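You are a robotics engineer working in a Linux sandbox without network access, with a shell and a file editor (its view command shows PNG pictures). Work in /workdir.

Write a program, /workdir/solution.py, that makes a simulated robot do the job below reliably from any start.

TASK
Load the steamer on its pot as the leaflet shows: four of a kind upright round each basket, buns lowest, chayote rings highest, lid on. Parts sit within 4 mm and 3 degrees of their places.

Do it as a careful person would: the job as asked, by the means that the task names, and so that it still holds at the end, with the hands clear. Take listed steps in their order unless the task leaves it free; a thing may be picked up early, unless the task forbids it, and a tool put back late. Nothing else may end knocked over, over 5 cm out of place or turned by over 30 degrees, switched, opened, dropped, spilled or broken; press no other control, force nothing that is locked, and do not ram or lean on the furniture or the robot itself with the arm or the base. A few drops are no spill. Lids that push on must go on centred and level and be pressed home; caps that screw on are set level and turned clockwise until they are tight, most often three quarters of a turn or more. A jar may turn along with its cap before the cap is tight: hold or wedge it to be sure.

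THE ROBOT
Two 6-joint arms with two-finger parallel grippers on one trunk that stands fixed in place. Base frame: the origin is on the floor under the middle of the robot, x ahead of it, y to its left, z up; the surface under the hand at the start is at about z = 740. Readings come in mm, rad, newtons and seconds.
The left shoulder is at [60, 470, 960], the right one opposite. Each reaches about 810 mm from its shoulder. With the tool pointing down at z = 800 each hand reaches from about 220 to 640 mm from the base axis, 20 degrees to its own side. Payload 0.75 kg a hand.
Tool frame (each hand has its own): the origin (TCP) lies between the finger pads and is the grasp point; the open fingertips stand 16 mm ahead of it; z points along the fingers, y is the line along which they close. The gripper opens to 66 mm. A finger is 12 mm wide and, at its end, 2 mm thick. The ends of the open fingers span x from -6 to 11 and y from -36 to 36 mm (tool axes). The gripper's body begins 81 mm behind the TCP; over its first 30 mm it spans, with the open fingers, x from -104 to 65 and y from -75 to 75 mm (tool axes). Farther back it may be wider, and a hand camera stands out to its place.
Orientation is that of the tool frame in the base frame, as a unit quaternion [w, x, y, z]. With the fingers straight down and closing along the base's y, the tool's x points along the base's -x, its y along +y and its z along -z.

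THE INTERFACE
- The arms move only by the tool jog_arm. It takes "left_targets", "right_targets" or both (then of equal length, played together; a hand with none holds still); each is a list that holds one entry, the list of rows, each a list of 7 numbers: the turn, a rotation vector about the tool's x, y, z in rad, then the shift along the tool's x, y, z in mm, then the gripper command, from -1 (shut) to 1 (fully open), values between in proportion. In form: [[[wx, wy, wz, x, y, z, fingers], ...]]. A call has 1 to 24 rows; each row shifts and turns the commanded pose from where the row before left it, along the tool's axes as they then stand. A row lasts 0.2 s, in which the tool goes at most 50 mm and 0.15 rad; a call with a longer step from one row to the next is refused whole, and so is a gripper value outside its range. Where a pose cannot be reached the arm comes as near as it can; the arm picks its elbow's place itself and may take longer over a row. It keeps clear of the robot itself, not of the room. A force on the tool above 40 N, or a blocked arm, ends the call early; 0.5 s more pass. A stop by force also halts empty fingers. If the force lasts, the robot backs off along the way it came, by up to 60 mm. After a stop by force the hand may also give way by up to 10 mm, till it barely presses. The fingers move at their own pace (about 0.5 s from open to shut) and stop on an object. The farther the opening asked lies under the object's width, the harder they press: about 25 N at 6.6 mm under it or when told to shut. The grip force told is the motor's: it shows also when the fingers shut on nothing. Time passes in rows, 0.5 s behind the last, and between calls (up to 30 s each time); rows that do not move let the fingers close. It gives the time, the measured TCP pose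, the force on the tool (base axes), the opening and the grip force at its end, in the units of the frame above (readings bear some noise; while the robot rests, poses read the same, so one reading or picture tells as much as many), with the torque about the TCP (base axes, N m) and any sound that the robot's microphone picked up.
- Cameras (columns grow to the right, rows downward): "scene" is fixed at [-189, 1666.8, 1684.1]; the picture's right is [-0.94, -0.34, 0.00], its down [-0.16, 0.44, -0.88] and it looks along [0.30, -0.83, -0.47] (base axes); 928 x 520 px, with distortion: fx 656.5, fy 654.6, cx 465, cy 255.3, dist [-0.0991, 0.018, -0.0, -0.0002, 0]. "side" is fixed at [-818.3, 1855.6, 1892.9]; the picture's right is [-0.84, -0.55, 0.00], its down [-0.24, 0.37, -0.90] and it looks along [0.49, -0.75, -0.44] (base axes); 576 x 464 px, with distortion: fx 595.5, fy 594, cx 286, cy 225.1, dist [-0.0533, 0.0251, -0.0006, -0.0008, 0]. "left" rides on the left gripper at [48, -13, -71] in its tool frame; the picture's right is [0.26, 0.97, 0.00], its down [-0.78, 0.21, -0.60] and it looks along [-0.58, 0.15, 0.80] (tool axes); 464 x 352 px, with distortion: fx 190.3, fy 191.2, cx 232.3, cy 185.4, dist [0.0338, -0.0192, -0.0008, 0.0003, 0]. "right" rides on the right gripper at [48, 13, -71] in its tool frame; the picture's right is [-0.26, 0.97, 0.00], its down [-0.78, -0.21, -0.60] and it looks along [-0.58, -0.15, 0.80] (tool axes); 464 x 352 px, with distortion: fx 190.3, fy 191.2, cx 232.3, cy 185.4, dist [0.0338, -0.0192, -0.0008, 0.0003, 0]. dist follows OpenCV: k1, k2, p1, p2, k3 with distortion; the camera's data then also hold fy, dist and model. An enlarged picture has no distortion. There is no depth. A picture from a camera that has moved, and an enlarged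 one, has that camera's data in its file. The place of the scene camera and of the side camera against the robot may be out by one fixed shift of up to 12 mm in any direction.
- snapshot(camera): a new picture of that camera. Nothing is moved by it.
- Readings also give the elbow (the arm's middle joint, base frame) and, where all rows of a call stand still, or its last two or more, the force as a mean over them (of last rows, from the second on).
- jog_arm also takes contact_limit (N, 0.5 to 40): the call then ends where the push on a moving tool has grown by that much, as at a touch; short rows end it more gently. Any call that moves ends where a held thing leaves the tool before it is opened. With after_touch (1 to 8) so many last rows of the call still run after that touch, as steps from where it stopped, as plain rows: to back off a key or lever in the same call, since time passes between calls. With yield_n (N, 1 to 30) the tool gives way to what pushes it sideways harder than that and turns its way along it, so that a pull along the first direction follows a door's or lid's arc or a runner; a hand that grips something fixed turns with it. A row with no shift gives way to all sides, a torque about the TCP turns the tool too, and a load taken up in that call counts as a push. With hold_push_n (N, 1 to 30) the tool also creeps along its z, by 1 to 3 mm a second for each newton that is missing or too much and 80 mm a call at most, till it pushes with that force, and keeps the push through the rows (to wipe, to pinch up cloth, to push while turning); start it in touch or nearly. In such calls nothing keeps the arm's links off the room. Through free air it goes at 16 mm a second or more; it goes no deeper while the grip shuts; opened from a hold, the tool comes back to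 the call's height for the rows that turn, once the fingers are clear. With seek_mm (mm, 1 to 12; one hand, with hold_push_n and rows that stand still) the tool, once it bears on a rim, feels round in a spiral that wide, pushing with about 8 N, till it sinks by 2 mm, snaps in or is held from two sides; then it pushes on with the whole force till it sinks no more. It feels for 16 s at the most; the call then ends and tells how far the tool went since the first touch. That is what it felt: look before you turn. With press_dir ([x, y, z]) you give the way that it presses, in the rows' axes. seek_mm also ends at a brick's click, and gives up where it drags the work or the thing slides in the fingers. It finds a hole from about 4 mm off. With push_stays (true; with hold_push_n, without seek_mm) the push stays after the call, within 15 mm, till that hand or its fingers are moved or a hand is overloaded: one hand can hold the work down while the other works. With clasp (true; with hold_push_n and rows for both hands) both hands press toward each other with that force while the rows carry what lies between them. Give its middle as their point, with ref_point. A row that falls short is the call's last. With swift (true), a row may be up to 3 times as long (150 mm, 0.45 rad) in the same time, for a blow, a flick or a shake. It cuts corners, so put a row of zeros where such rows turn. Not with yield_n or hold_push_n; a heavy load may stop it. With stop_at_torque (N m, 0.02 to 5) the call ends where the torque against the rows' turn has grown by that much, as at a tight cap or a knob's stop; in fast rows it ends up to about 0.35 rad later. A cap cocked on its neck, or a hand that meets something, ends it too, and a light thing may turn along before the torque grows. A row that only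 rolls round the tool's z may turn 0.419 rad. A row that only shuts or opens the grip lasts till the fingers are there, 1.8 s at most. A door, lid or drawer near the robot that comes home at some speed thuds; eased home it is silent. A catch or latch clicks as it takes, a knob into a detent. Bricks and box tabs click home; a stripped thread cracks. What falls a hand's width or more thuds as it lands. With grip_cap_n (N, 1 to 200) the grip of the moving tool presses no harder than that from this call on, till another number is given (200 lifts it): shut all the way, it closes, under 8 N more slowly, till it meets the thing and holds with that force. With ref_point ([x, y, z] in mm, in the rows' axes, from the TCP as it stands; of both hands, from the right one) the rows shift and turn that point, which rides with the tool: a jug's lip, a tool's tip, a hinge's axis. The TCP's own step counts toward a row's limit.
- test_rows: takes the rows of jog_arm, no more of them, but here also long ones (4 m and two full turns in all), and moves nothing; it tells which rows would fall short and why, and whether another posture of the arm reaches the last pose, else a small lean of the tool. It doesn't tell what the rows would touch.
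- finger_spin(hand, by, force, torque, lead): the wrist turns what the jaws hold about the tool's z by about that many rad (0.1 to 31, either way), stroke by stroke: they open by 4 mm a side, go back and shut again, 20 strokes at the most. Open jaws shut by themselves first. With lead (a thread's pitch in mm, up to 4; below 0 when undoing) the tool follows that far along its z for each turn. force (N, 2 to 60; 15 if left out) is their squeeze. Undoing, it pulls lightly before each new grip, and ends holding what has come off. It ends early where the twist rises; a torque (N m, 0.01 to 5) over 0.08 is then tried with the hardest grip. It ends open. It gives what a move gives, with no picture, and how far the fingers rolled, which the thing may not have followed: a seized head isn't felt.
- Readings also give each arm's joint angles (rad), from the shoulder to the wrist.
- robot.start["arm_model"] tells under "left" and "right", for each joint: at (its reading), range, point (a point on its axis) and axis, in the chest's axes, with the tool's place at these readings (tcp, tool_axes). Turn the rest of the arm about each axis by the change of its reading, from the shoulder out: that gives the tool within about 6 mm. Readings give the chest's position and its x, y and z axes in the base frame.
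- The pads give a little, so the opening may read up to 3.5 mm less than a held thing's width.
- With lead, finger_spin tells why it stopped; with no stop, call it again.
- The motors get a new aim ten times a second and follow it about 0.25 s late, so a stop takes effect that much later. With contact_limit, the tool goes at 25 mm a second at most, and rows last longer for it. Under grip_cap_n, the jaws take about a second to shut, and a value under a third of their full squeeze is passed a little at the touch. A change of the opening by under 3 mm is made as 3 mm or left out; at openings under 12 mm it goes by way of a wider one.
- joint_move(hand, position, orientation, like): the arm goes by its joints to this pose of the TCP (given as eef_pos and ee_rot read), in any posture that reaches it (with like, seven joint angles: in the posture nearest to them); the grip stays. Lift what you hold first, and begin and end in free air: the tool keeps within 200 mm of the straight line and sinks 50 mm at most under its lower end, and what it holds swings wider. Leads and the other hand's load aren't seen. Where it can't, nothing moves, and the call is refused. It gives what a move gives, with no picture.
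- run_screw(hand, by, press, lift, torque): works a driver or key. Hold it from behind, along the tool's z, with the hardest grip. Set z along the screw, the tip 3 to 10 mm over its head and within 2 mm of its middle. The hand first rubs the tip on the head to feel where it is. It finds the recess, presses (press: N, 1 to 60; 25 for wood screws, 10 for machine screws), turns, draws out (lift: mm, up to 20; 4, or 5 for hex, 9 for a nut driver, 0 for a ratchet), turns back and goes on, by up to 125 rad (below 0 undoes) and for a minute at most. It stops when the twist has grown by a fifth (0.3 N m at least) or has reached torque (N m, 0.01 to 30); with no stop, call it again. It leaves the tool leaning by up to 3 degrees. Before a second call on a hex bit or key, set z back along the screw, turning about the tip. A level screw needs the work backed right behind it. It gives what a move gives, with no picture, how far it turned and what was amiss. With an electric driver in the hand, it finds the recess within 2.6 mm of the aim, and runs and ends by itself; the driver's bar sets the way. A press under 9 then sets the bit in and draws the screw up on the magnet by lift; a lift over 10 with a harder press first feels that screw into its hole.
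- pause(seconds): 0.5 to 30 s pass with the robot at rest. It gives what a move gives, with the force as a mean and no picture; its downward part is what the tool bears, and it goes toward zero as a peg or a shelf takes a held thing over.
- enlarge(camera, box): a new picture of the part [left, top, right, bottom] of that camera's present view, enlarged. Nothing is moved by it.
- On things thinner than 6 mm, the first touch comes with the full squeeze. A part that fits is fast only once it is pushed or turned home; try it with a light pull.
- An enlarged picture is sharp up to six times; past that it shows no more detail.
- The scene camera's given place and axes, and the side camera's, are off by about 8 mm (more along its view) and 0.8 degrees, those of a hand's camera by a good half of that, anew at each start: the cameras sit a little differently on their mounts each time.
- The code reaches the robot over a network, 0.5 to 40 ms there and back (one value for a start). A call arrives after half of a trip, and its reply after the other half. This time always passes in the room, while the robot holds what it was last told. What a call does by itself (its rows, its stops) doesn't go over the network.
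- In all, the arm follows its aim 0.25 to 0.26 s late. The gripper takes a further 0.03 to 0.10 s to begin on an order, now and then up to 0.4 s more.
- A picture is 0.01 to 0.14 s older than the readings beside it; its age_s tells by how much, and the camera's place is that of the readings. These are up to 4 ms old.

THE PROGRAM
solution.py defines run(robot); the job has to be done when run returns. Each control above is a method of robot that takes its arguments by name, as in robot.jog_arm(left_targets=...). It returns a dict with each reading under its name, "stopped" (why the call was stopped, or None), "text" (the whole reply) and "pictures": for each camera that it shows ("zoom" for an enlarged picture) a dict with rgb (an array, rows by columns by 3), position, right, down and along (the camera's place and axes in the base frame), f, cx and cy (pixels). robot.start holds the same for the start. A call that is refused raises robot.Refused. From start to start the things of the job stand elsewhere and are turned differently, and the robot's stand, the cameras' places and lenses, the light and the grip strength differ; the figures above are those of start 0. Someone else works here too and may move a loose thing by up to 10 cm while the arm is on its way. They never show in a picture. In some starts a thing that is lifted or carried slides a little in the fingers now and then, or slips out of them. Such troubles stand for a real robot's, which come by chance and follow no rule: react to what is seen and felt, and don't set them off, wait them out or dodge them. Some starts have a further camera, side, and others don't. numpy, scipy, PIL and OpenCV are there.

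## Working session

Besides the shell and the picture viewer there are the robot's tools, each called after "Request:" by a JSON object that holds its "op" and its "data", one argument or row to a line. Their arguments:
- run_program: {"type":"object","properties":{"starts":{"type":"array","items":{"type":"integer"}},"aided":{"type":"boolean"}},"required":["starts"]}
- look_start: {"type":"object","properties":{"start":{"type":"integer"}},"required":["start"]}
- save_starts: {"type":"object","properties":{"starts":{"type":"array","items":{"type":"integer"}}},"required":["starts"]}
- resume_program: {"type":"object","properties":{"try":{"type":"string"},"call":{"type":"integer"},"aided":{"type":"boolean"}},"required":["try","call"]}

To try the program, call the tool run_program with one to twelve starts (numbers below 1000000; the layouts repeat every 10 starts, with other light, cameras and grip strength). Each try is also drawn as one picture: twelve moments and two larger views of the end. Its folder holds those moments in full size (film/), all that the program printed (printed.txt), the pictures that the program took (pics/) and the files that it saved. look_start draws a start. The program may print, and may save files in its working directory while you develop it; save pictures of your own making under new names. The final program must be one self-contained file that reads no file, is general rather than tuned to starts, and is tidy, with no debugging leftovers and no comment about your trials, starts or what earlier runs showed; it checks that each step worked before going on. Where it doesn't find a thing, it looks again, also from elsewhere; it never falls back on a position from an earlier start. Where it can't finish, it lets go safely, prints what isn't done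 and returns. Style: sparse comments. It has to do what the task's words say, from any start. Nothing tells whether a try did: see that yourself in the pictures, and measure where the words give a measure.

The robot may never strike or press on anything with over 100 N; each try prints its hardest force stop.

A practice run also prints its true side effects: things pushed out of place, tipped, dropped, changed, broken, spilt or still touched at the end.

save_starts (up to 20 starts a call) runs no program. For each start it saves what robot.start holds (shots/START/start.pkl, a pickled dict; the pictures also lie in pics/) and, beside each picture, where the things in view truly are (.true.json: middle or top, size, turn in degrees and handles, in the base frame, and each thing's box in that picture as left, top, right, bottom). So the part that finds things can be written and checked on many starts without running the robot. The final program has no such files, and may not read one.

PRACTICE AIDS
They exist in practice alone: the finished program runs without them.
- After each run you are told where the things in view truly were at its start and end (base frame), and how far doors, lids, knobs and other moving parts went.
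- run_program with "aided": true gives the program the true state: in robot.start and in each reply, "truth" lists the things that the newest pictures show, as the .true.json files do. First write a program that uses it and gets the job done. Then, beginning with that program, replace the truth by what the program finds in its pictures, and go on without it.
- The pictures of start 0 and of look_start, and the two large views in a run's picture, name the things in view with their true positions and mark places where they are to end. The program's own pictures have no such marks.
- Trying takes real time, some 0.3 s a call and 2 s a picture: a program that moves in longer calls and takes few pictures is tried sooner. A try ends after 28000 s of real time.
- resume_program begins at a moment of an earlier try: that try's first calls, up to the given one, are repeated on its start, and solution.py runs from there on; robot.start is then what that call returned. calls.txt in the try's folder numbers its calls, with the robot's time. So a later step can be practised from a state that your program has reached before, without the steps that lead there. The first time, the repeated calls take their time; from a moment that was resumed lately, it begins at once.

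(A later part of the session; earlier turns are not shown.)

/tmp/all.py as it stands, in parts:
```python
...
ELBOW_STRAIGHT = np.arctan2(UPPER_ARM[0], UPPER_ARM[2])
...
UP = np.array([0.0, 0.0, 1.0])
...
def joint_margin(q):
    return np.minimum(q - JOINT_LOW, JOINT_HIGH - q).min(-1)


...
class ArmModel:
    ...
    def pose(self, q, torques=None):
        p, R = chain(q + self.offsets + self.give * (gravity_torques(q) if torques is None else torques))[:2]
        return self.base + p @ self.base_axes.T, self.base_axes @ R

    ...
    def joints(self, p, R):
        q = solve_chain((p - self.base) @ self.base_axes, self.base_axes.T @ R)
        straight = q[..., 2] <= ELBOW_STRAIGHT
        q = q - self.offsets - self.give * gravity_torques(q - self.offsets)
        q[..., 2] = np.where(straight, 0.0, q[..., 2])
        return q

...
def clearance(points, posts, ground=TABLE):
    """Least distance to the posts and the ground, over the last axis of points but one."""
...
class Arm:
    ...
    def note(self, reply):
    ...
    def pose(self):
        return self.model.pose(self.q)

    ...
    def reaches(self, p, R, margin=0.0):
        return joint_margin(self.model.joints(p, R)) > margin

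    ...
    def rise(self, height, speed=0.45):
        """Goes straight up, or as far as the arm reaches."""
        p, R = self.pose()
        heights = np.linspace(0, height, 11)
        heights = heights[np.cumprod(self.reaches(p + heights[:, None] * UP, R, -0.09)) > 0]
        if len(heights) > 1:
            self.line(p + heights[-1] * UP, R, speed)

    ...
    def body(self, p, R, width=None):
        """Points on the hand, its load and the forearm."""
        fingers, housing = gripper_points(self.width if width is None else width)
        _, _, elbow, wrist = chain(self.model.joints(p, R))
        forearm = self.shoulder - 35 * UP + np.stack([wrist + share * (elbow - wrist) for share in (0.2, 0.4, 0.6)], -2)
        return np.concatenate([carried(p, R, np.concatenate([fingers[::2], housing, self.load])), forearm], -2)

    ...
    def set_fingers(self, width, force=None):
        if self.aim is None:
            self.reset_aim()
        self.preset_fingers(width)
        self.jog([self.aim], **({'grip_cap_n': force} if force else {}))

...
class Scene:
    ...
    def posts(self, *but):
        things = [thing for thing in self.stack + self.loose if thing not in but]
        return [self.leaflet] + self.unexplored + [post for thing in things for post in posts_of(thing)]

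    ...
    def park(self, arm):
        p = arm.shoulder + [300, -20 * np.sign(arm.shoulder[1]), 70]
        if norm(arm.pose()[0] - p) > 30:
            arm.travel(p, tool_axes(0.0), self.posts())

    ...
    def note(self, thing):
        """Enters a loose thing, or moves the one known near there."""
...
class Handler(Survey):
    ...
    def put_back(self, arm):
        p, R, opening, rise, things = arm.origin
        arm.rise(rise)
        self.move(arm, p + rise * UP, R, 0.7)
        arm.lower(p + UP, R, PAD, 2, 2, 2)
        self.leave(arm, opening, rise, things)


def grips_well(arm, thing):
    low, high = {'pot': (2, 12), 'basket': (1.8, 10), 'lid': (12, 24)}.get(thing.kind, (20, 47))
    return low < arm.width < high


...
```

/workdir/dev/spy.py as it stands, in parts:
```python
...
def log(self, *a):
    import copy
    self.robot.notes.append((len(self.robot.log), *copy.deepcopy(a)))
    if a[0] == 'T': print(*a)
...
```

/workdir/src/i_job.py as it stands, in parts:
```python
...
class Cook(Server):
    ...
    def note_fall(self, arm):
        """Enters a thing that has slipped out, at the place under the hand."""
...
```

```bash
cd /workdir && cat src/g_ware.py src/i_job.py dev/spy.py dev/build.sh; cat /tmp/v4.py
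```

```text
# ---------------------------------------------------------------- taking and leaving

def ease(arm, p, R, width, posts, own, rise, ground=TABLE):
    """Rates poses by the room round the hand and by how well the arm reaches them; own is what it grips."""
    q = arm.model.joints(p, R)
    good = (joint_margin(q) > 0.03) & (joint_margin(arm.model.joints(p + rise * UP, R)) > -0.04) & (p[..., 0] > 195)
    rating = np.full(good.shape, -99.0)
    if good.any():
        p, R, q = p[good], R[good], q[good]
        posts = [post for post in posts if apart(p, post.top).min() < post.radius + 220 and post.top[2] > MAT]
        fingers, housing = gripper_points(width)
        room = np.minimum(clearance(carried(p, R, fingers), posts, ground - 2),
                          clearance(carried(p, R, housing), posts + own, MAT) - 5)
        rating[good] = (np.minimum(room, 5) + 0.05 * np.minimum(room, 20) - 8 * (0.65 + ELBOW_STRAIGHT - q[:, 2]).clip(0)
                        - 1.2 * np.arccos(-R[:, 2, 2].clip(-1, 1)))
    return rating


def joint_rating(taking, setting):
    return np.minimum(taking, setting) + 0.2 * (taking + setting)


def wall_grips(radius):
    around, flip, lean = grid(degrees(0, 350, 10), (-1, 1), degrees(-30, 40, 10))
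    R = tool_axes(around + flip * np.pi / 2, lean)
    return Grip(radius * heading(around) - 27 * UP - R @ FINGERTIP, R)


def knob_grips():
    yaw, lean = grid(degrees(0, 350, 10), degrees(-20, 50, 5))
    R = tool_axes(yaw, lean)
    return Grip((KNOB_HEIGHT - 4) * UP - R @ (PAD - [0, 0, 3]), R)


class Handler(Survey):

    def lose(self, thing, why):
        for things in (self.loose, self.served):
            if thing in things:
                things.remove(thing)
        raise Trouble(f'a {thing.kind} {why}')

    def seek(self, thing, look):
        """Gives a thing up if a look shows a new one of its kind, which is then taken to be it."""
        self.loose.remove(thing)
        known = self.loose[:]
        look()
        if any(other.kind == thing.kind and other not in known for other in self.loose):
            raise Trouble(f'a {thing.kind} has been moved')
        self.loose.append(thing)

    def take(self, arm, thing, p, R, opening, rise):
        """Hovers over a thing, corrects the grip at p, R by a last look, and shuts the fingers on it."""
        food = FOODS.get(thing.kind)
        arm.preset_fingers(opening)
        self.move(arm, p + rise * UP, R, gap=110 if food else 35)
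        if food:
            seen = food_in([arm.look_closely(surroundings(thing))], thing, 12, np.diag([0.02, 0.02, 2.0]), 150, 0.5)
        else:
            seen = ware_in(arm.look(), thing, (6, 6, 1, 0.004, 0.004), 10)
        self.log('hover', arm.side, thing, seen)
        if not seen or norm(seen.at - thing.at) > 9 or seen.tilt > thing.tilt + 0.5:
            raise Trouble(f'a {thing.kind} is not where it was')
        p, thing.at = p + seen.at - thing.at, seen.at
        miss = arm.lower(p, R, PAD, 1.3, *((1.5, 1.5) if food or thing.kind == 'lid' else (3, 3)))
        self.log('down', miss)
        if norm(miss) > 6:
            raise Trouble(f'the hand did not get down to a {thing.kind}')
        arm.set_fingers(0, 3.5 if food else 200)
        p, R = arm.pose()
        if food:
            thing.at = thing.at - R[:, 1] * (R[:, 1] @ (thing.at - p))
        self.log('shut', thing.kind, arm.width)
        if not grips_well(arm, thing):
            arm.set_fingers(opening)
            raise Trouble(f'the fingers missed a {thing.kind}')
        arm.hold(thing)
        arm.origin = p, R, opening, rise, self.served if thing in self.served else self.loose
        for things in (self.loose, self.served):
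            if thing in things:
                things.remove(thing)

    def leave(self, arm, opening, rise, things):
        """Opens the fingers, lifts the hand, and enters what it held among the things."""
        thing = arm.holding()
        arm.set_fingers(opening)
        arm.let_go()
        things.append(thing)
        arm.rise(rise, 0.3)
        return thing

    def put_back(self, arm):
        p, R, opening, rise, things = arm.origin
        arm.rise(rise)
        self.move(arm, p + rise * UP, R, 0.7)
        arm.lower(p + UP, R, PAD, 2, 2, 2)
        self.leave(arm, opening, rise, things)


def grips_well(arm, thing):
    low, high = {'pot': (2, 12), 'basket': (1.8, 10), 'lid': (12, 24)}.get(thing.kind, (20, 47))
    return low < arm.width < high


# ---------------------------------------------------------------- baskets and lid

class Stacker(Handler):
    """The left hand stacks, while the right camera watches."""

    def examine_ware(self, arm, thing):
        eyes = []
        for _ in range(2):
            self.aim_at(arm, thing.at, 200, 1.3, eyes)
            view = arm.look_closely(surroundings(thing))
            eyes.append(view.at)
            seen = ware_in(view, thing)
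            if seen:
                thing.at, thing.axes = seen.at, seen.axes
                return
            self.seek(thing, lambda: self.notice_ware(arm.look(), thing.at, 200))
        self.lose(thing, 'is not where it was')

    def place_for(self, kind):
        """Where a basket or the lid is to sit, using its play to stay over the pot."""
        pot, below = self.stack[0], self.stack[-1]
        inward = at_height(pot.at - below.at, 0)
        return below.at + (LID_PITCH if kind == 'lid' else BASKET_PITCH) * UP + inward * min(1, 0.7 / (norm(inward) + 1e-9))

    def plan_stacking(self, arm, thing, opening):
        """The grip, and the thing's axes as it comes down with one edge dipped."""
        grips, place = knob_grips() if thing.kind == 'lid' else wall_grips(72.2), self.place_for(thing.kind)
        options = about(2, self.stack[0].yaw + degrees(0, 270, 90 if thing.kind == 'lid' else 180))
        posts = self.posts(thing)
        taking = ease(arm, *grips.hand(thing.at, thing.axes), opening, posts, [Post(thing.at, 76)], 45)
        setting = np.array([ease(arm, *grips.hand(place, axes), opening, posts, [Post(place, 76)], 35) for axes in options])
        rating = joint_rating(self.vary(taking), setting)
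        which, index = np.unravel_index(rating.argmax(), rating.shape)
        self.log('plan', thing.kind, taking[index], setting[which, index], grips[index])
        if rating.max() < -4:
            raise Trouble(f'no grip was found that takes the {thing.kind} to the steamer')
        grip = grips[index]
        dipped = unit(at_height(-grip.p - grip.R @ (FINGERTIP + [8, 0, 0]), 0))
        return grip, options[which] @ turn(DIP * np.cross(UP, dipped))

    def watch(self, arm, eye, thing, with_stack=False):
        """Measures the thing in or under the hand, which may have sagged or slid."""
        view = eye.look_closely(np.concatenate([surroundings(thing), surroundings(self.stack[-1])]))
        p, R = arm.pose()
        for part in gripper_points(arm.width + 6):
            view.hide(carried(p, R, part))
        pad = p + R @ PAD
        hinge = unit(np.cross(UP, thing.at - pad)) if thing.kind == 'basket' else R[:, 1]
        swings = [np.zeros(3)] + [angle * axis for axis in (hinge, R[:, 1]) for angle in (0.12, -0.12, 0.24)]
        guesses = [Thing(thing.kind, pad + turn(swing) @ (thing.at - pad) - drop * UP, turn(swing) @ thing.axes)
                   for drop in (0, 12) for swing in swings]
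        seen = next(filter(None, (ware_in(view, guess) for guess in guesses)), None)
        self.log('watch', thing, seen, self.stack[-1])
        if not seen:
            raise Trouble(f'the {thing.kind} was not seen over the steamer')
        thing.at, thing.axes = seen.at, seen.axes
        if arm.held:
            arm.hold(thing)
        view.hide(thing.hull())
        if with_stack and not self.track_stack(view, 15):
            raise Trouble('the steamer is not where it was')
        return thing

    def seat(self, arm, eye, axes):
        """Lowers the held thing until its foot is inside the rim below."""
        kind = arm.held.kind
        depth = BASKET_HEIGHT if kind == 'basket' else LID_PITCH + 8
        place = self.place_for(kind)
        p, R = arm.grip.hand(place + 45 * UP + 35 * unit(at_height(arm.shoulder - place, 0)), axes)
        arm.travel(p, R, self.posts(), 0.7)
        self.watch(arm, eye, arm.holding(), True)
        seat = self.place_for(kind) - depth * UP

        def steer(height, *tolerances):
            foot = arm.grip.point - depth * arm.grip.R[2]
            return arm.settle(seat + height * UP, foot, *tolerances, axes=axes @ arm.grip.R)

        def misfit():
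            held = self.watch(arm, eye, arm.holding())
            return held.at - depth * held.axes[:, 2] - seat, turn_vector(held.axes @ axes.T)

        for _ in range(6):
            arm.line(*arm.grip.hand(seat + 20 * UP + depth * axes[:, 2], axes), 0.25)
            if norm(misfit()[1]) > 0.03:
                continue
            for _ in range(3):
                steer(14, 0.7, 1.2, 1.5)
                shift, spin = misfit()
                if norm(shift[:2]) < 1.1 and abs(spin[2]) < 0.016:
                    break
            self.log('over', shift, np.degrees(spin))
            for height, across in ((9, 1.0), (4, 2.0)):
                miss = steer(height, across, 2.5, 1.0, 4)
                self.log('step', miss, arm.reply['left_ft_force'])
            shift, spin = misfit()
            self.log('in', shift, np.degrees(spin), np.degrees(arm.held.tilt))
            if norm(shift[:2]) < 2.6 and shift[2] < 5.8 and arm.held.tilt < 0.075 and abs(spin[2]) < 0.025:
                return
        raise Trouble(f'the {kind} did not go into the rim below')

    def stack_up(self, kind):
        arm, eye = self.left, self.right
        askew = [thing for thing in self.loose if thing.kind == kind and apart(thing.at, self.stack[-1].at) < 60]
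        thing, opening = askew[0] if askew else self.search(kind), 38 if kind == 'lid' else 22
        self.examine_ware(arm, thing)
        grip, axes = self.plan_stacking(arm, thing, opening)
        if askew:
            self.park(arm)
        clear_of = arm.body(*grip.hand(self.place_for(kind) + 25 * UP, axes), 10)
        self.aim_at(eye, self.stack[-1].at + 55 * UP, 240, 0.72, clear_of=clear_of)
        if not askew and not self.track_stack(eye.look_closely(surroundings(self.stack[-1]))):
            self.find_stack()
            raise Trouble('the steamer has been moved')
        self.take(arm, thing, *grip.hand(thing.at, thing.axes), opening, 45)
        arm.rise(35 if askew else 85)
        self.seat(arm, eye, axes)
        self.leave(arm, opening, 45, self.loose)
        self.watch(arm, eye, thing)
        off, spin = thing.at - self.place_for(kind), wrap(thing.yaw - self.stack[0].yaw, np.pi / 2)
        self.log('done', kind, off, np.degrees(thing.tilt), np.degrees(spin))
        if abs(off[2]) > 2.5 or thing.tilt > 0.03 or abs(spin) > 0.03 or apart(thing.at, self.stack[0].at) > 3.2:
            raise Trouble(f'the {kind} does not sit right')
        self.loose.remove(thing)
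        self.stack.append(Thing(kind, thing.at, about(2, thing.yaw)))
        self.served.clear()

    def shift_pot(self, home):
        """Slides the empty pot over bare table, to where a hand reaches all round it."""
        pot, points = self.stack[0], self.bare + (POT_RIM - TABLE) * UP
        spans = np.array([apart(points, arm.shoulder) for arm in self.arms])
        cost = (spans.min(0).clip(585) + 0.1 * apart(points, pot.at) + 3 * (spans[0] - 675).clip(0)
                + 20 * (apart(points, home) - 42).clip(0) + 1e4 * (self.room < 84))
        for thing in self.loose:
            cost += 1e4 * (apart(points, thing.at) < (135 if thing.kind in FOODS else 190))
        if cost.min() > 1e4:
            raise Trouble('there is no room for the pot within reach')
        goal, grips, posts = points[cost.argmin()], wall_grips(73.0), self.posts(pot)
        ratings = [joint_rating(*(ease(arm, *grips.hand(at, pot.axes), 30, posts, [Post(at, 78)], 45) for at in (pot.at, goal)))
                   - 9 * (np.abs(unit(grips.p)[:, 0]) > 0.5) for arm in self.arms]
        which, index = np.unravel_index(self.vary(np.array(ratings)).argmax(), np.shape(ratings))
        self.log('pot', pot, goal, which, ratings[which][index], grips[index])
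        if ratings[which][index] < -4:
            raise Trouble('no grip was found for the pot')
        arm = self.arms[which]
        self.take(arm, pot, *grips[index].hand(pot.at, pot.axes), 30, 45)
        p, R = arm.pose()
        try:
            arm.line(p + at_height(goal - pot.at, 0), R, 0.08)
        finally:
            self.leave(arm, 30, 45, [])
        pot.at, pot.axes = at_height(pot.at, POT_RIM), about(2, pot.yaw)
        self.find_stack()


# ---------------------------------------------------------------- the job

class Cook(Server):

    def __init__(self, robot):
        super().__init__(robot)
        self.unsure = False

    def recover(self, halted):
        """Gets both hands empty and clear after a step that failed."""
        if halted:
            reply = self.robot.pause(seconds=1.0)
            for arm in self.arms:
                arm.note(reply)
                arm.aim = None
        for arm in self.arms:
            if arm.held:
                arm.set_fingers(0)
                if grips_well(arm, arm.held):
                    self.put_back(arm)
                else:
                    self.note_fall(arm)
            elif clearance(arm.body(*arm.pose()), self.posts()) < 12:
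                arm.set_fingers(max(arm.width, 33 * (arm.fingers + 1)))
                arm.rise(50, 0.3)

    def note_fall(self, arm):
        """Enters a thing that has slipped out, at the place under the hand."""
        thing, top = arm.holding(), self.stack[-1]
        arm.let_go()
        arm.rise(40)
        print(f'A {thing.kind} has slipped out of the {arm.side} hand.')
        if thing.kind in FOODS:
            self.unsure = self.unsure or apart(thing.at, top.at) < 130
            level = MAT + FOODS[thing.kind].foot
        else:
            level = MAT + (BASKET_HEIGHT if thing.kind == 'basket' else LID_PITCH + 8)
        if apart(thing.at, top.at) > 70:
            self.loose.append(Thing(thing.kind, at_height(thing.at, level), about(2, thing.yaw)))
        elif thing.kind not in FOODS:
            self.loose.append(Thing(thing.kind, at_height(thing.at, self.place_for(thing.kind)[2]), about(2, thing.yaw)))

    def attempt(self, step, *arguments):
        """Does a step; after a failure, gets ready for another attempt."""
        for patience in (8, 3, 3, 3):
            try:
                step(*arguments)
                break
            except (Trouble, self.robot.Refused) as trouble:
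                self.log('T', len(self.robot.log), str(trouble)[:90])
                self.setbacks += 1
                if patience == 8 and self.setbacks > patience:
                    self.tidy_up()
                    raise
                step, arguments = self.recover, [isinstance(trouble, (Halt, self.robot.Refused))]
        done = step != self.recover
        self.setbacks *= not done
        return done

    def insist(self, step, *arguments):
        while not self.attempt(step, *arguments):
            pass

    def bring_pot_into_reach(self, home):
        for _ in range(3):
            pot = self.stack[0]
            self.stack.append(Thing('basket', self.place_for('basket'), pot.axes))
            worst = self.slot_ratings('bun').max(0).min()
            self.stack.pop()
            if worst > -1.3 and apart(pot.at, self.left.shoulder) < 700:
                return
            self.shift_pot(home)

    def serve_next(self, kind, tolerance):
        astray = [piece for piece in self.served if self.misfit(piece, kind) > tolerance]
        piece = max(astray, key=lambda piece: self.vary(self.misfit(piece, kind) / 50)) if astray else self.search(kind)
        if not astray:
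            self.examine_food(piece)
        self.serve(kind, piece)

    def fill(self, kind):
        """Serves until a look into the basket shows four pieces in their places."""
        for step in range(45):
            tolerance = min(2.5 + 0.07 * max(step - 14, 0), 3.6)
            full = len(self.served) == 4 and all(self.misfit(piece, kind) < tolerance for piece in self.served)
            if full or self.unsure:
                self.insist(self.check_basket)
                if len(self.served) == 4 and all(self.misfit(piece, kind) < tolerance + 0.2 for piece in self.served):
                    return
            self.attempt(self.serve_next, kind, tolerance)
        raise Trouble(f'the {kind}s did not get into their places')

    def tidy_up(self):
        """Puts down what is held, and takes both hands away."""
        for step in (lambda: self.recover(True), lambda: self.park(self.left), lambda: self.park(self.right)):
            try:
                step()
            except (Trouble, self.robot.Refused):
                pass


def run(robot):
    cook = Cook(robot)
    steps = [('find the pot and the parts', cook.insist, cook.survey),
             ('bring the pot into reach', lambda: cook.insist(cook.bring_pot_into_reach, cook.stack[0].at))]
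    for kind in FOODS:
        steps += [(f'put on the basket for the {kind}s', cook.insist, cook.stack_up, 'basket'),
                  (f'set four {kind}s round it', cook.fill, kind)]
    steps.append(('put on the lid', cook.insist, cook.stack_up, 'lid'))
    try:
        while steps:
            _, step, *arguments = steps[0]
            step(*arguments)
            steps.pop(0)
        print('The steamer is loaded.')
    except (Trouble, robot.Refused) as trouble:
        print(f'Stopped because {trouble}. Not done: ' + '; '.join(step[0] for step in steps) + '.')
    cook.tidy_up()


import pickle as _pk, time as _tm
np.set_printoptions(precision=1, suppress=True, linewidth=200)
def plain(x):
    if isinstance(x, (list, tuple)): return type(x)(plain(i) for i in x)
    if isinstance(x, dict): return {k: plain(v) for k, v in x.items()}
    if isinstance(x, (Thing, Grip)): return dict(x.__dict__)
    return x
class Spy:
    def __init__(s, robot):
        s.r = robot; s.start = robot.start; s.Refused = robot.Refused; s.log = []; s.notes = []; s.truth = {}; s.t = 0
    def __getattr__(s, name):
        f = getattr(s.r, name)
        def call(**k):
            try: r = f(**k)
            except s.r.Refused as e:
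                print('REFUSED', name, e); s.log.append((name, k, str(e))); raise
            keep = {a: b for a, b in r.items() if a not in ('text', 'pictures')}
            keep['pictures'] = {c: {**p, 'rgb': cv2.imencode('.png', p['rgb'])[1]} for c, p in r.get('pictures', {}).items()}
            if r.get('stopped'): keep['text'] = r['text']
            s.t = r.get('t', s.t); s.log.append((name, k, keep)); s.last = r
            return r
        return call
    def save(s):
        s.notes = plain(s.notes)
        _pk.dump(dict(start={k: v for k, v in s.start.items() if k != 'text'}, log=s.log, notes=s.notes), open('spy.pkl', 'wb'))

def log(self, *a):
    import copy
    self.robot.notes.append((len(self.robot.log), *copy.deepcopy(a)))
    if a[0] == 'T': print(*a)
Scene.log = log
go = run

def run(robot):
    import traceback
    robot = Spy(robot)
    try: go(robot)
    except Exception as e:
        open('trace.txt', 'w').write(traceback.format_exc()); print('EXC', repr(e), [f'{f.name}:{f.lineno}' for f in traceback.extract_tb(e.__traceback__)][-4:])
    finally: robot.save()
#!/bin/bash
cd /workdir; cat src/?_*.py > solution.py; for f in "$@"; do cat dev/$f.py >> solution.py; done; python3 -m py_compile solution.py && wc -l solution.py
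exec(open('/workdir/dev/show.py').read().split("if __name__")[0])
d=spy('015_start4');w=[n for n in d['notes'] if n[1]=='world'][0]
class Rb: start=d['start']
class Done(Exception): pass
s=Cook(Rb)
def lg(*a): print(*[fmt(x) for x in a]);raise Done
s.log=lg
s.stack=[T(x) for x in w[2]];s.loose=[];s.bare,s.room=w[4];s.unexplored=[]
s.stack.append(Thing('basket',s.stack[0].at+48*UP,s.stack[0].axes))
for kind,at,tilt in [('bun',[630,-95,753],131),('bun',[300,20,753],131),('chayote',[675,-264,757],90),('dumpling',[675,-93,766],0),('bun',[292,-443,759],48),('chayote',[234,-344,757],92)]:
  for az in (0,60,120,200,290) if tilt else (0,):
    p=Thing(kind,np.array(at,float),about(2,np.radians(az))@about(1,np.radians(tilt)));s.loose=[p];t=time.time()
    try: s.set_aside(p)
    except Done: pass
print(time.time()-t)
```

```bash
cd /workdir && python3 - <<'E'
import re
p='src/g_ware.py';s=open(p).read()
s=s.replace("""    good = (joint_margin(q) > 0.03) & (joint_margin(arm.model.joints(p + rise * UP, R)) > -0.04) & (p[..., 0] > 195)
""","""    good = arm.reaches(p, R, -0.06) & arm.reaches(p + rise * UP, R, -0.07) & (p[..., 0] > 195)
""")
s=s.replace("""        rating[good] = (np.minimum(room, 5) + 0.05 * np.minimum(room, 20) - 8 * (0.65 + ELBOW_STRAIGHT - q[:, 2]).clip(0)
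                        - 1.2 * np.arccos(-R[:, 2, 2].clip(-1, 1)))
""","""        strain = 8 * (0.65 + ELBOW_STRAIGHT - q[:, 2]).clip(0) + 25 * (0.03 - joint_margin(q)).clip(0)
        rating[good] = np.minimum(room, 5) + 0.05 * np.minimum(room, 20) - strain - 1.2 * np.arccos(-R[:, 2, 2].clip(-1, 1))
""")
open(p,'w').write(s)
E
cat dev/load.py | head -40; python3 /tmp/v4.py
```

```text
import glob,pickle,time,sys,json,os
def _src(upto='z'):
    return ''.join(open(f).read() for f in sorted(glob.glob('/workdir/src/?_*.py')) if os.path.basename(f)[0]<=upto)
exec(compile(_src(),'/tmp/all.py','exec'));open('/tmp/all.py','w').write(_src())
np.set_printoptions(precision=2,suppress=True,linewidth=200)
def sheet(ims,cols=4,name='a',scale=1):
    ims=[np.clip(i,0,255).astype(np.uint8) for i in ims];ims=[i if i.ndim==3 else np.dstack([i]*3) for i in ims]
    H=max(i.shape[0] for i in ims);W=max(i.shape[1] for i in ims)
    ims=[np.pad(i,((0,H-i.shape[0]),(0,W-i.shape[1]),(0,0))) for i in ims]
    while len(ims)%cols: ims.append(ims[0]*0)
    im=np.vstack([np.hstack(ims[i:i+cols]) for i in range(0,len(ims),cols)])
    if scale!=1: im=cv2.resize(im,None,fx=scale,fy=scale,interpolation=cv2.INTER_AREA if scale<1 else cv2.INTER_CUBIC)
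    cv2.imwrite(f'/workdir/v/{name}.png',im[...,::-1])
def dots(im,u,col=(0,255,0),r=0,k=1):
    for p in np.reshape(u,(-1,2)):
        if np.abs(p).max()<5000: cv2.circle(im,(int(round((p[0]+.5)*k-.5)),int(round((p[1]+.5)*k-.5))),r,col,-1)
def start_of(s): return pickle.load(open(f'/workdir/shots/{s}/start.pkl','rb'))
def truth_of(s):
    th={}
    for f in glob.glob(f'/workdir/shots/{s}/pics/*.true.json'):
        for t in json.load(open(f))['things']: th[(t['name'],tuple(t['centre']))]=t
    return list(th.values())
def spy(run):
    d=pickle.load(open(glob.glob(f'/workdir/runs/{run}/spy.pkl')[0],'rb'));return d
def pic_of(entry):
    p=list(entry[2]['pictures'].values())[0];return {**p,'rgb':cv2.imdecode(p['rgb'],1)}
def aims_of(d,side):
    out=[];p=R=None
    for n,(name,k,r) in enumerate(d['log']):
        if name=='joint_move' and k['hand']==side:
            w,x,y,z=k['orientation'];p=np.array(k['position']);R=Rotation.from_quat([x,y,z,w]).as_matrix();A=[solve_chain(p-SHOULDER[side],R)]
        elif name=='jog_arm' and side+'_targets' in k:
            A=[]
            for row in k[side+'_targets'][0]:
                p=p+R@row[3:6];R=R@turn(row[:3]);A.append(solve_chain(p-SHOULDER[side],R))
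        elif name=='pause' and p is not None: A=[solve_chain(p-SHOULDER[side],R)]
        else: continue
        pp,RR=read_pose(r,side);out.append((n,np.array(A),solve_chain(pp-SHOULDER[side],RR),r))
    return out

aside right bun[630. -95. 753.] y180.0 t131.0 [285.48  34.56 755.  ] -45.04 [ 35.    45.   121.13] 2.50
aside right bun[630. -95. 753.] y-120.0 t131.0 [285.48  34.56 755.  ] -44.91 [ 35.    45.   121.03] 2.50
aside right bun[630. -95. 753.] y-60.0 t131.0 [285.48  34.56 755.  ] -40.03 [ 45.   -35.    75.07] 6.00
aside right bun[630. -95. 753.] y20.0 t131.0 [285.48  34.56 755.  ] -30.37 [ 45. -30.  56.] 2.50
aside right bun[630. -95. 753.] y110.0 t131.0 [285.48  34.56 755.  ] -37.40 [ 45.   -35.    65.69] 6.00
aside left bun[300.  20. 753.] y180.0 t131.0 [285.48  34.56 755.  ] -32.03 [ 35. -30.  66.] 2.50
aside left bun[300.  20. 753.] y-120.0 t131.0 [285.48  34.56 755.  ] -31.04 [ 45.   -30.    56.19] 2.50
aside left bun[300.  20. 753.] y-60.0 t131.0 [285.48  34.56 755.  ] -32.32 [-25.    45.    61.18] 2.50
aside left bun[300.  20. 753.] y20.0 t131.0 [285.48  34.56 755.  ] -30.37 [ 45. -30.  56.] 2.50
aside right bun[300.  20. 753.] y110.0 t131.0 [285.48  34.56 755.  ] -30.37 [ 45. -30.  56.] 2.50
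aside right cha[ 675. -264.  757.] y0.0 t90.0 [285.48  34.56 753.3 ] -32.65 [20. 45. 65.] 2.50
aside right cha[ 675. -264.  757.] y60.0 t90.0 [285.48  34.56 753.3 ] -34.21 [30. 45. 75.] 2.50
aside right cha[ 675. -264.  757.] y120.0 t90.0 [285.48  34.56 753.3 ] -36.40 [-25.   0.  90.] 2.50
aside right cha[ 675. -264.  757.] y-160.0 t90.0 [285.48  34.56 753.3 ] 2.32 [-35.    50.     7.07] 6.00
aside right cha[ 675. -264.  757.] y-70.0 t90.0 [285.48  34.56 753.3 ] -36.45 [25.  0. 90.] 2.50
aside right dum[675. -93. 766.] y0.0 t0.0 [285.48  34.56 756.  ] 6.09 [50. 50.  0.] 2.50
aside right bun[ 292. -443.  759.] y0.0 t48.0 [285.48  34.56 755.  ] 6.62 [-30.  20.   2.] 2.50
aside right bun[ 292. -443.  759.] y60.0 t48.0 [285.48  34.56 755.  ] 6.63 [ 30. -20.   2.] 2.50
aside right bun[ 292. -443.  759.] y120.0 t48.0 [285.48  34.56 755.  ] 6.63 [ 30. -20.   2.] 2.50
aside right bun[ 292. -443.  759.] y-160.0 t48.0 [285.48  34.56 755.  ] 5.97 [-5. 40.  3.] 2.50
aside right bun[ 292. -443.  759.] y-70.0 t48.0 [285.48  34.56 755.  ] 6.63 [ 30. -20.   2.] 2.50
aside right cha[ 234. -344.  757.] y180.0 t92.0 [285.48  34.56 753.3 ] 3.87 [-35.  45.  12.] 2.50
aside right cha[ 234. -344.  757.] y-120.0 t92.0 [285.48  34.56 753.3 ] 3.87 [-35.  45.  12.] 2.50
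aside right cha[ 234. -344.  757.] y-60.0 t92.0 [285.48  34.56 753.3 ] 3.87 [-35.  45.  12.] 2.50
aside right cha[ 234. -344.  757.] y20.0 t92.0 [285.48  34.56 753.3 ] -27.24 [-5. 45. 42.] 2.50
aside right cha[ 234. -344.  757.] y110.0 t92.0 [285.48  34.56 753.3 ] 3.87 [-35.  45.  12.] 2.50
0.2625739574432373
```

```bash
cd /workdir && python3 - <<'E'
p='src/i_job.py';s=open(p).read()
a=s.index("    def recover(self, halted):");b=s.index("    def note_fall")
s=s[:a]+'''    def free_hands(self):
        for arm in self.arms:
            if arm.held:
                arm.set_fingers(0)
                if grips_well(arm, arm.held):
                    self.put_back(arm)
                else:
                    self.note_fall(arm)
            elif clearance(arm.body(*arm.pose()), self.posts()) < 12:
                arm.set_fingers(max(arm.width, 33 * (arm.fingers + 1)))
                arm.rise(50, 0.3)

    def recover(self, trouble):
        """Gets both hands empty and clear after a step that failed."""
        for _ in range(4):
            try:
                if isinstance(trouble, (Halt, self.robot.Refused)):
                    reply = self.robot.pause(seconds=1.0)
                    for arm in self.arms:
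                        arm.note(reply)
                        arm.aim = None
                return self.free_hands()
            except (Trouble, self.robot.Refused) as further:
                self.log('T', len(self.robot.log), 'in recovery', str(further)[:90])
                trouble = further
                self.setbacks += 1
        raise trouble

'''+s[b:]
a=s.index("        for patience in (8, 3, 3, 3):");b=s.index("    def insist")
s=s[:a]+'''        try:
            step(*arguments)
        except (Trouble, self.robot.Refused) as trouble:
            self.log('T', len(self.robot.log), str(trouble)[:90])
            self.setbacks += 1
            self.recover(trouble)
            if self.setbacks > 8:
                raise
            return False
        self.setbacks = 0
        return True

'''+s[b:]
s=s.replace("""        for step in (lambda: self.recover(True), lambda: self.park(self.left), lambda: self.park(self.right)):
""","""        for step in (self.free_hands, lambda: self.park(self.left), lambda: self.park(self.right)):
""")
open(p,'w').write(s)
E
dev/build.sh spy
```

```text
2176 solution.py
```

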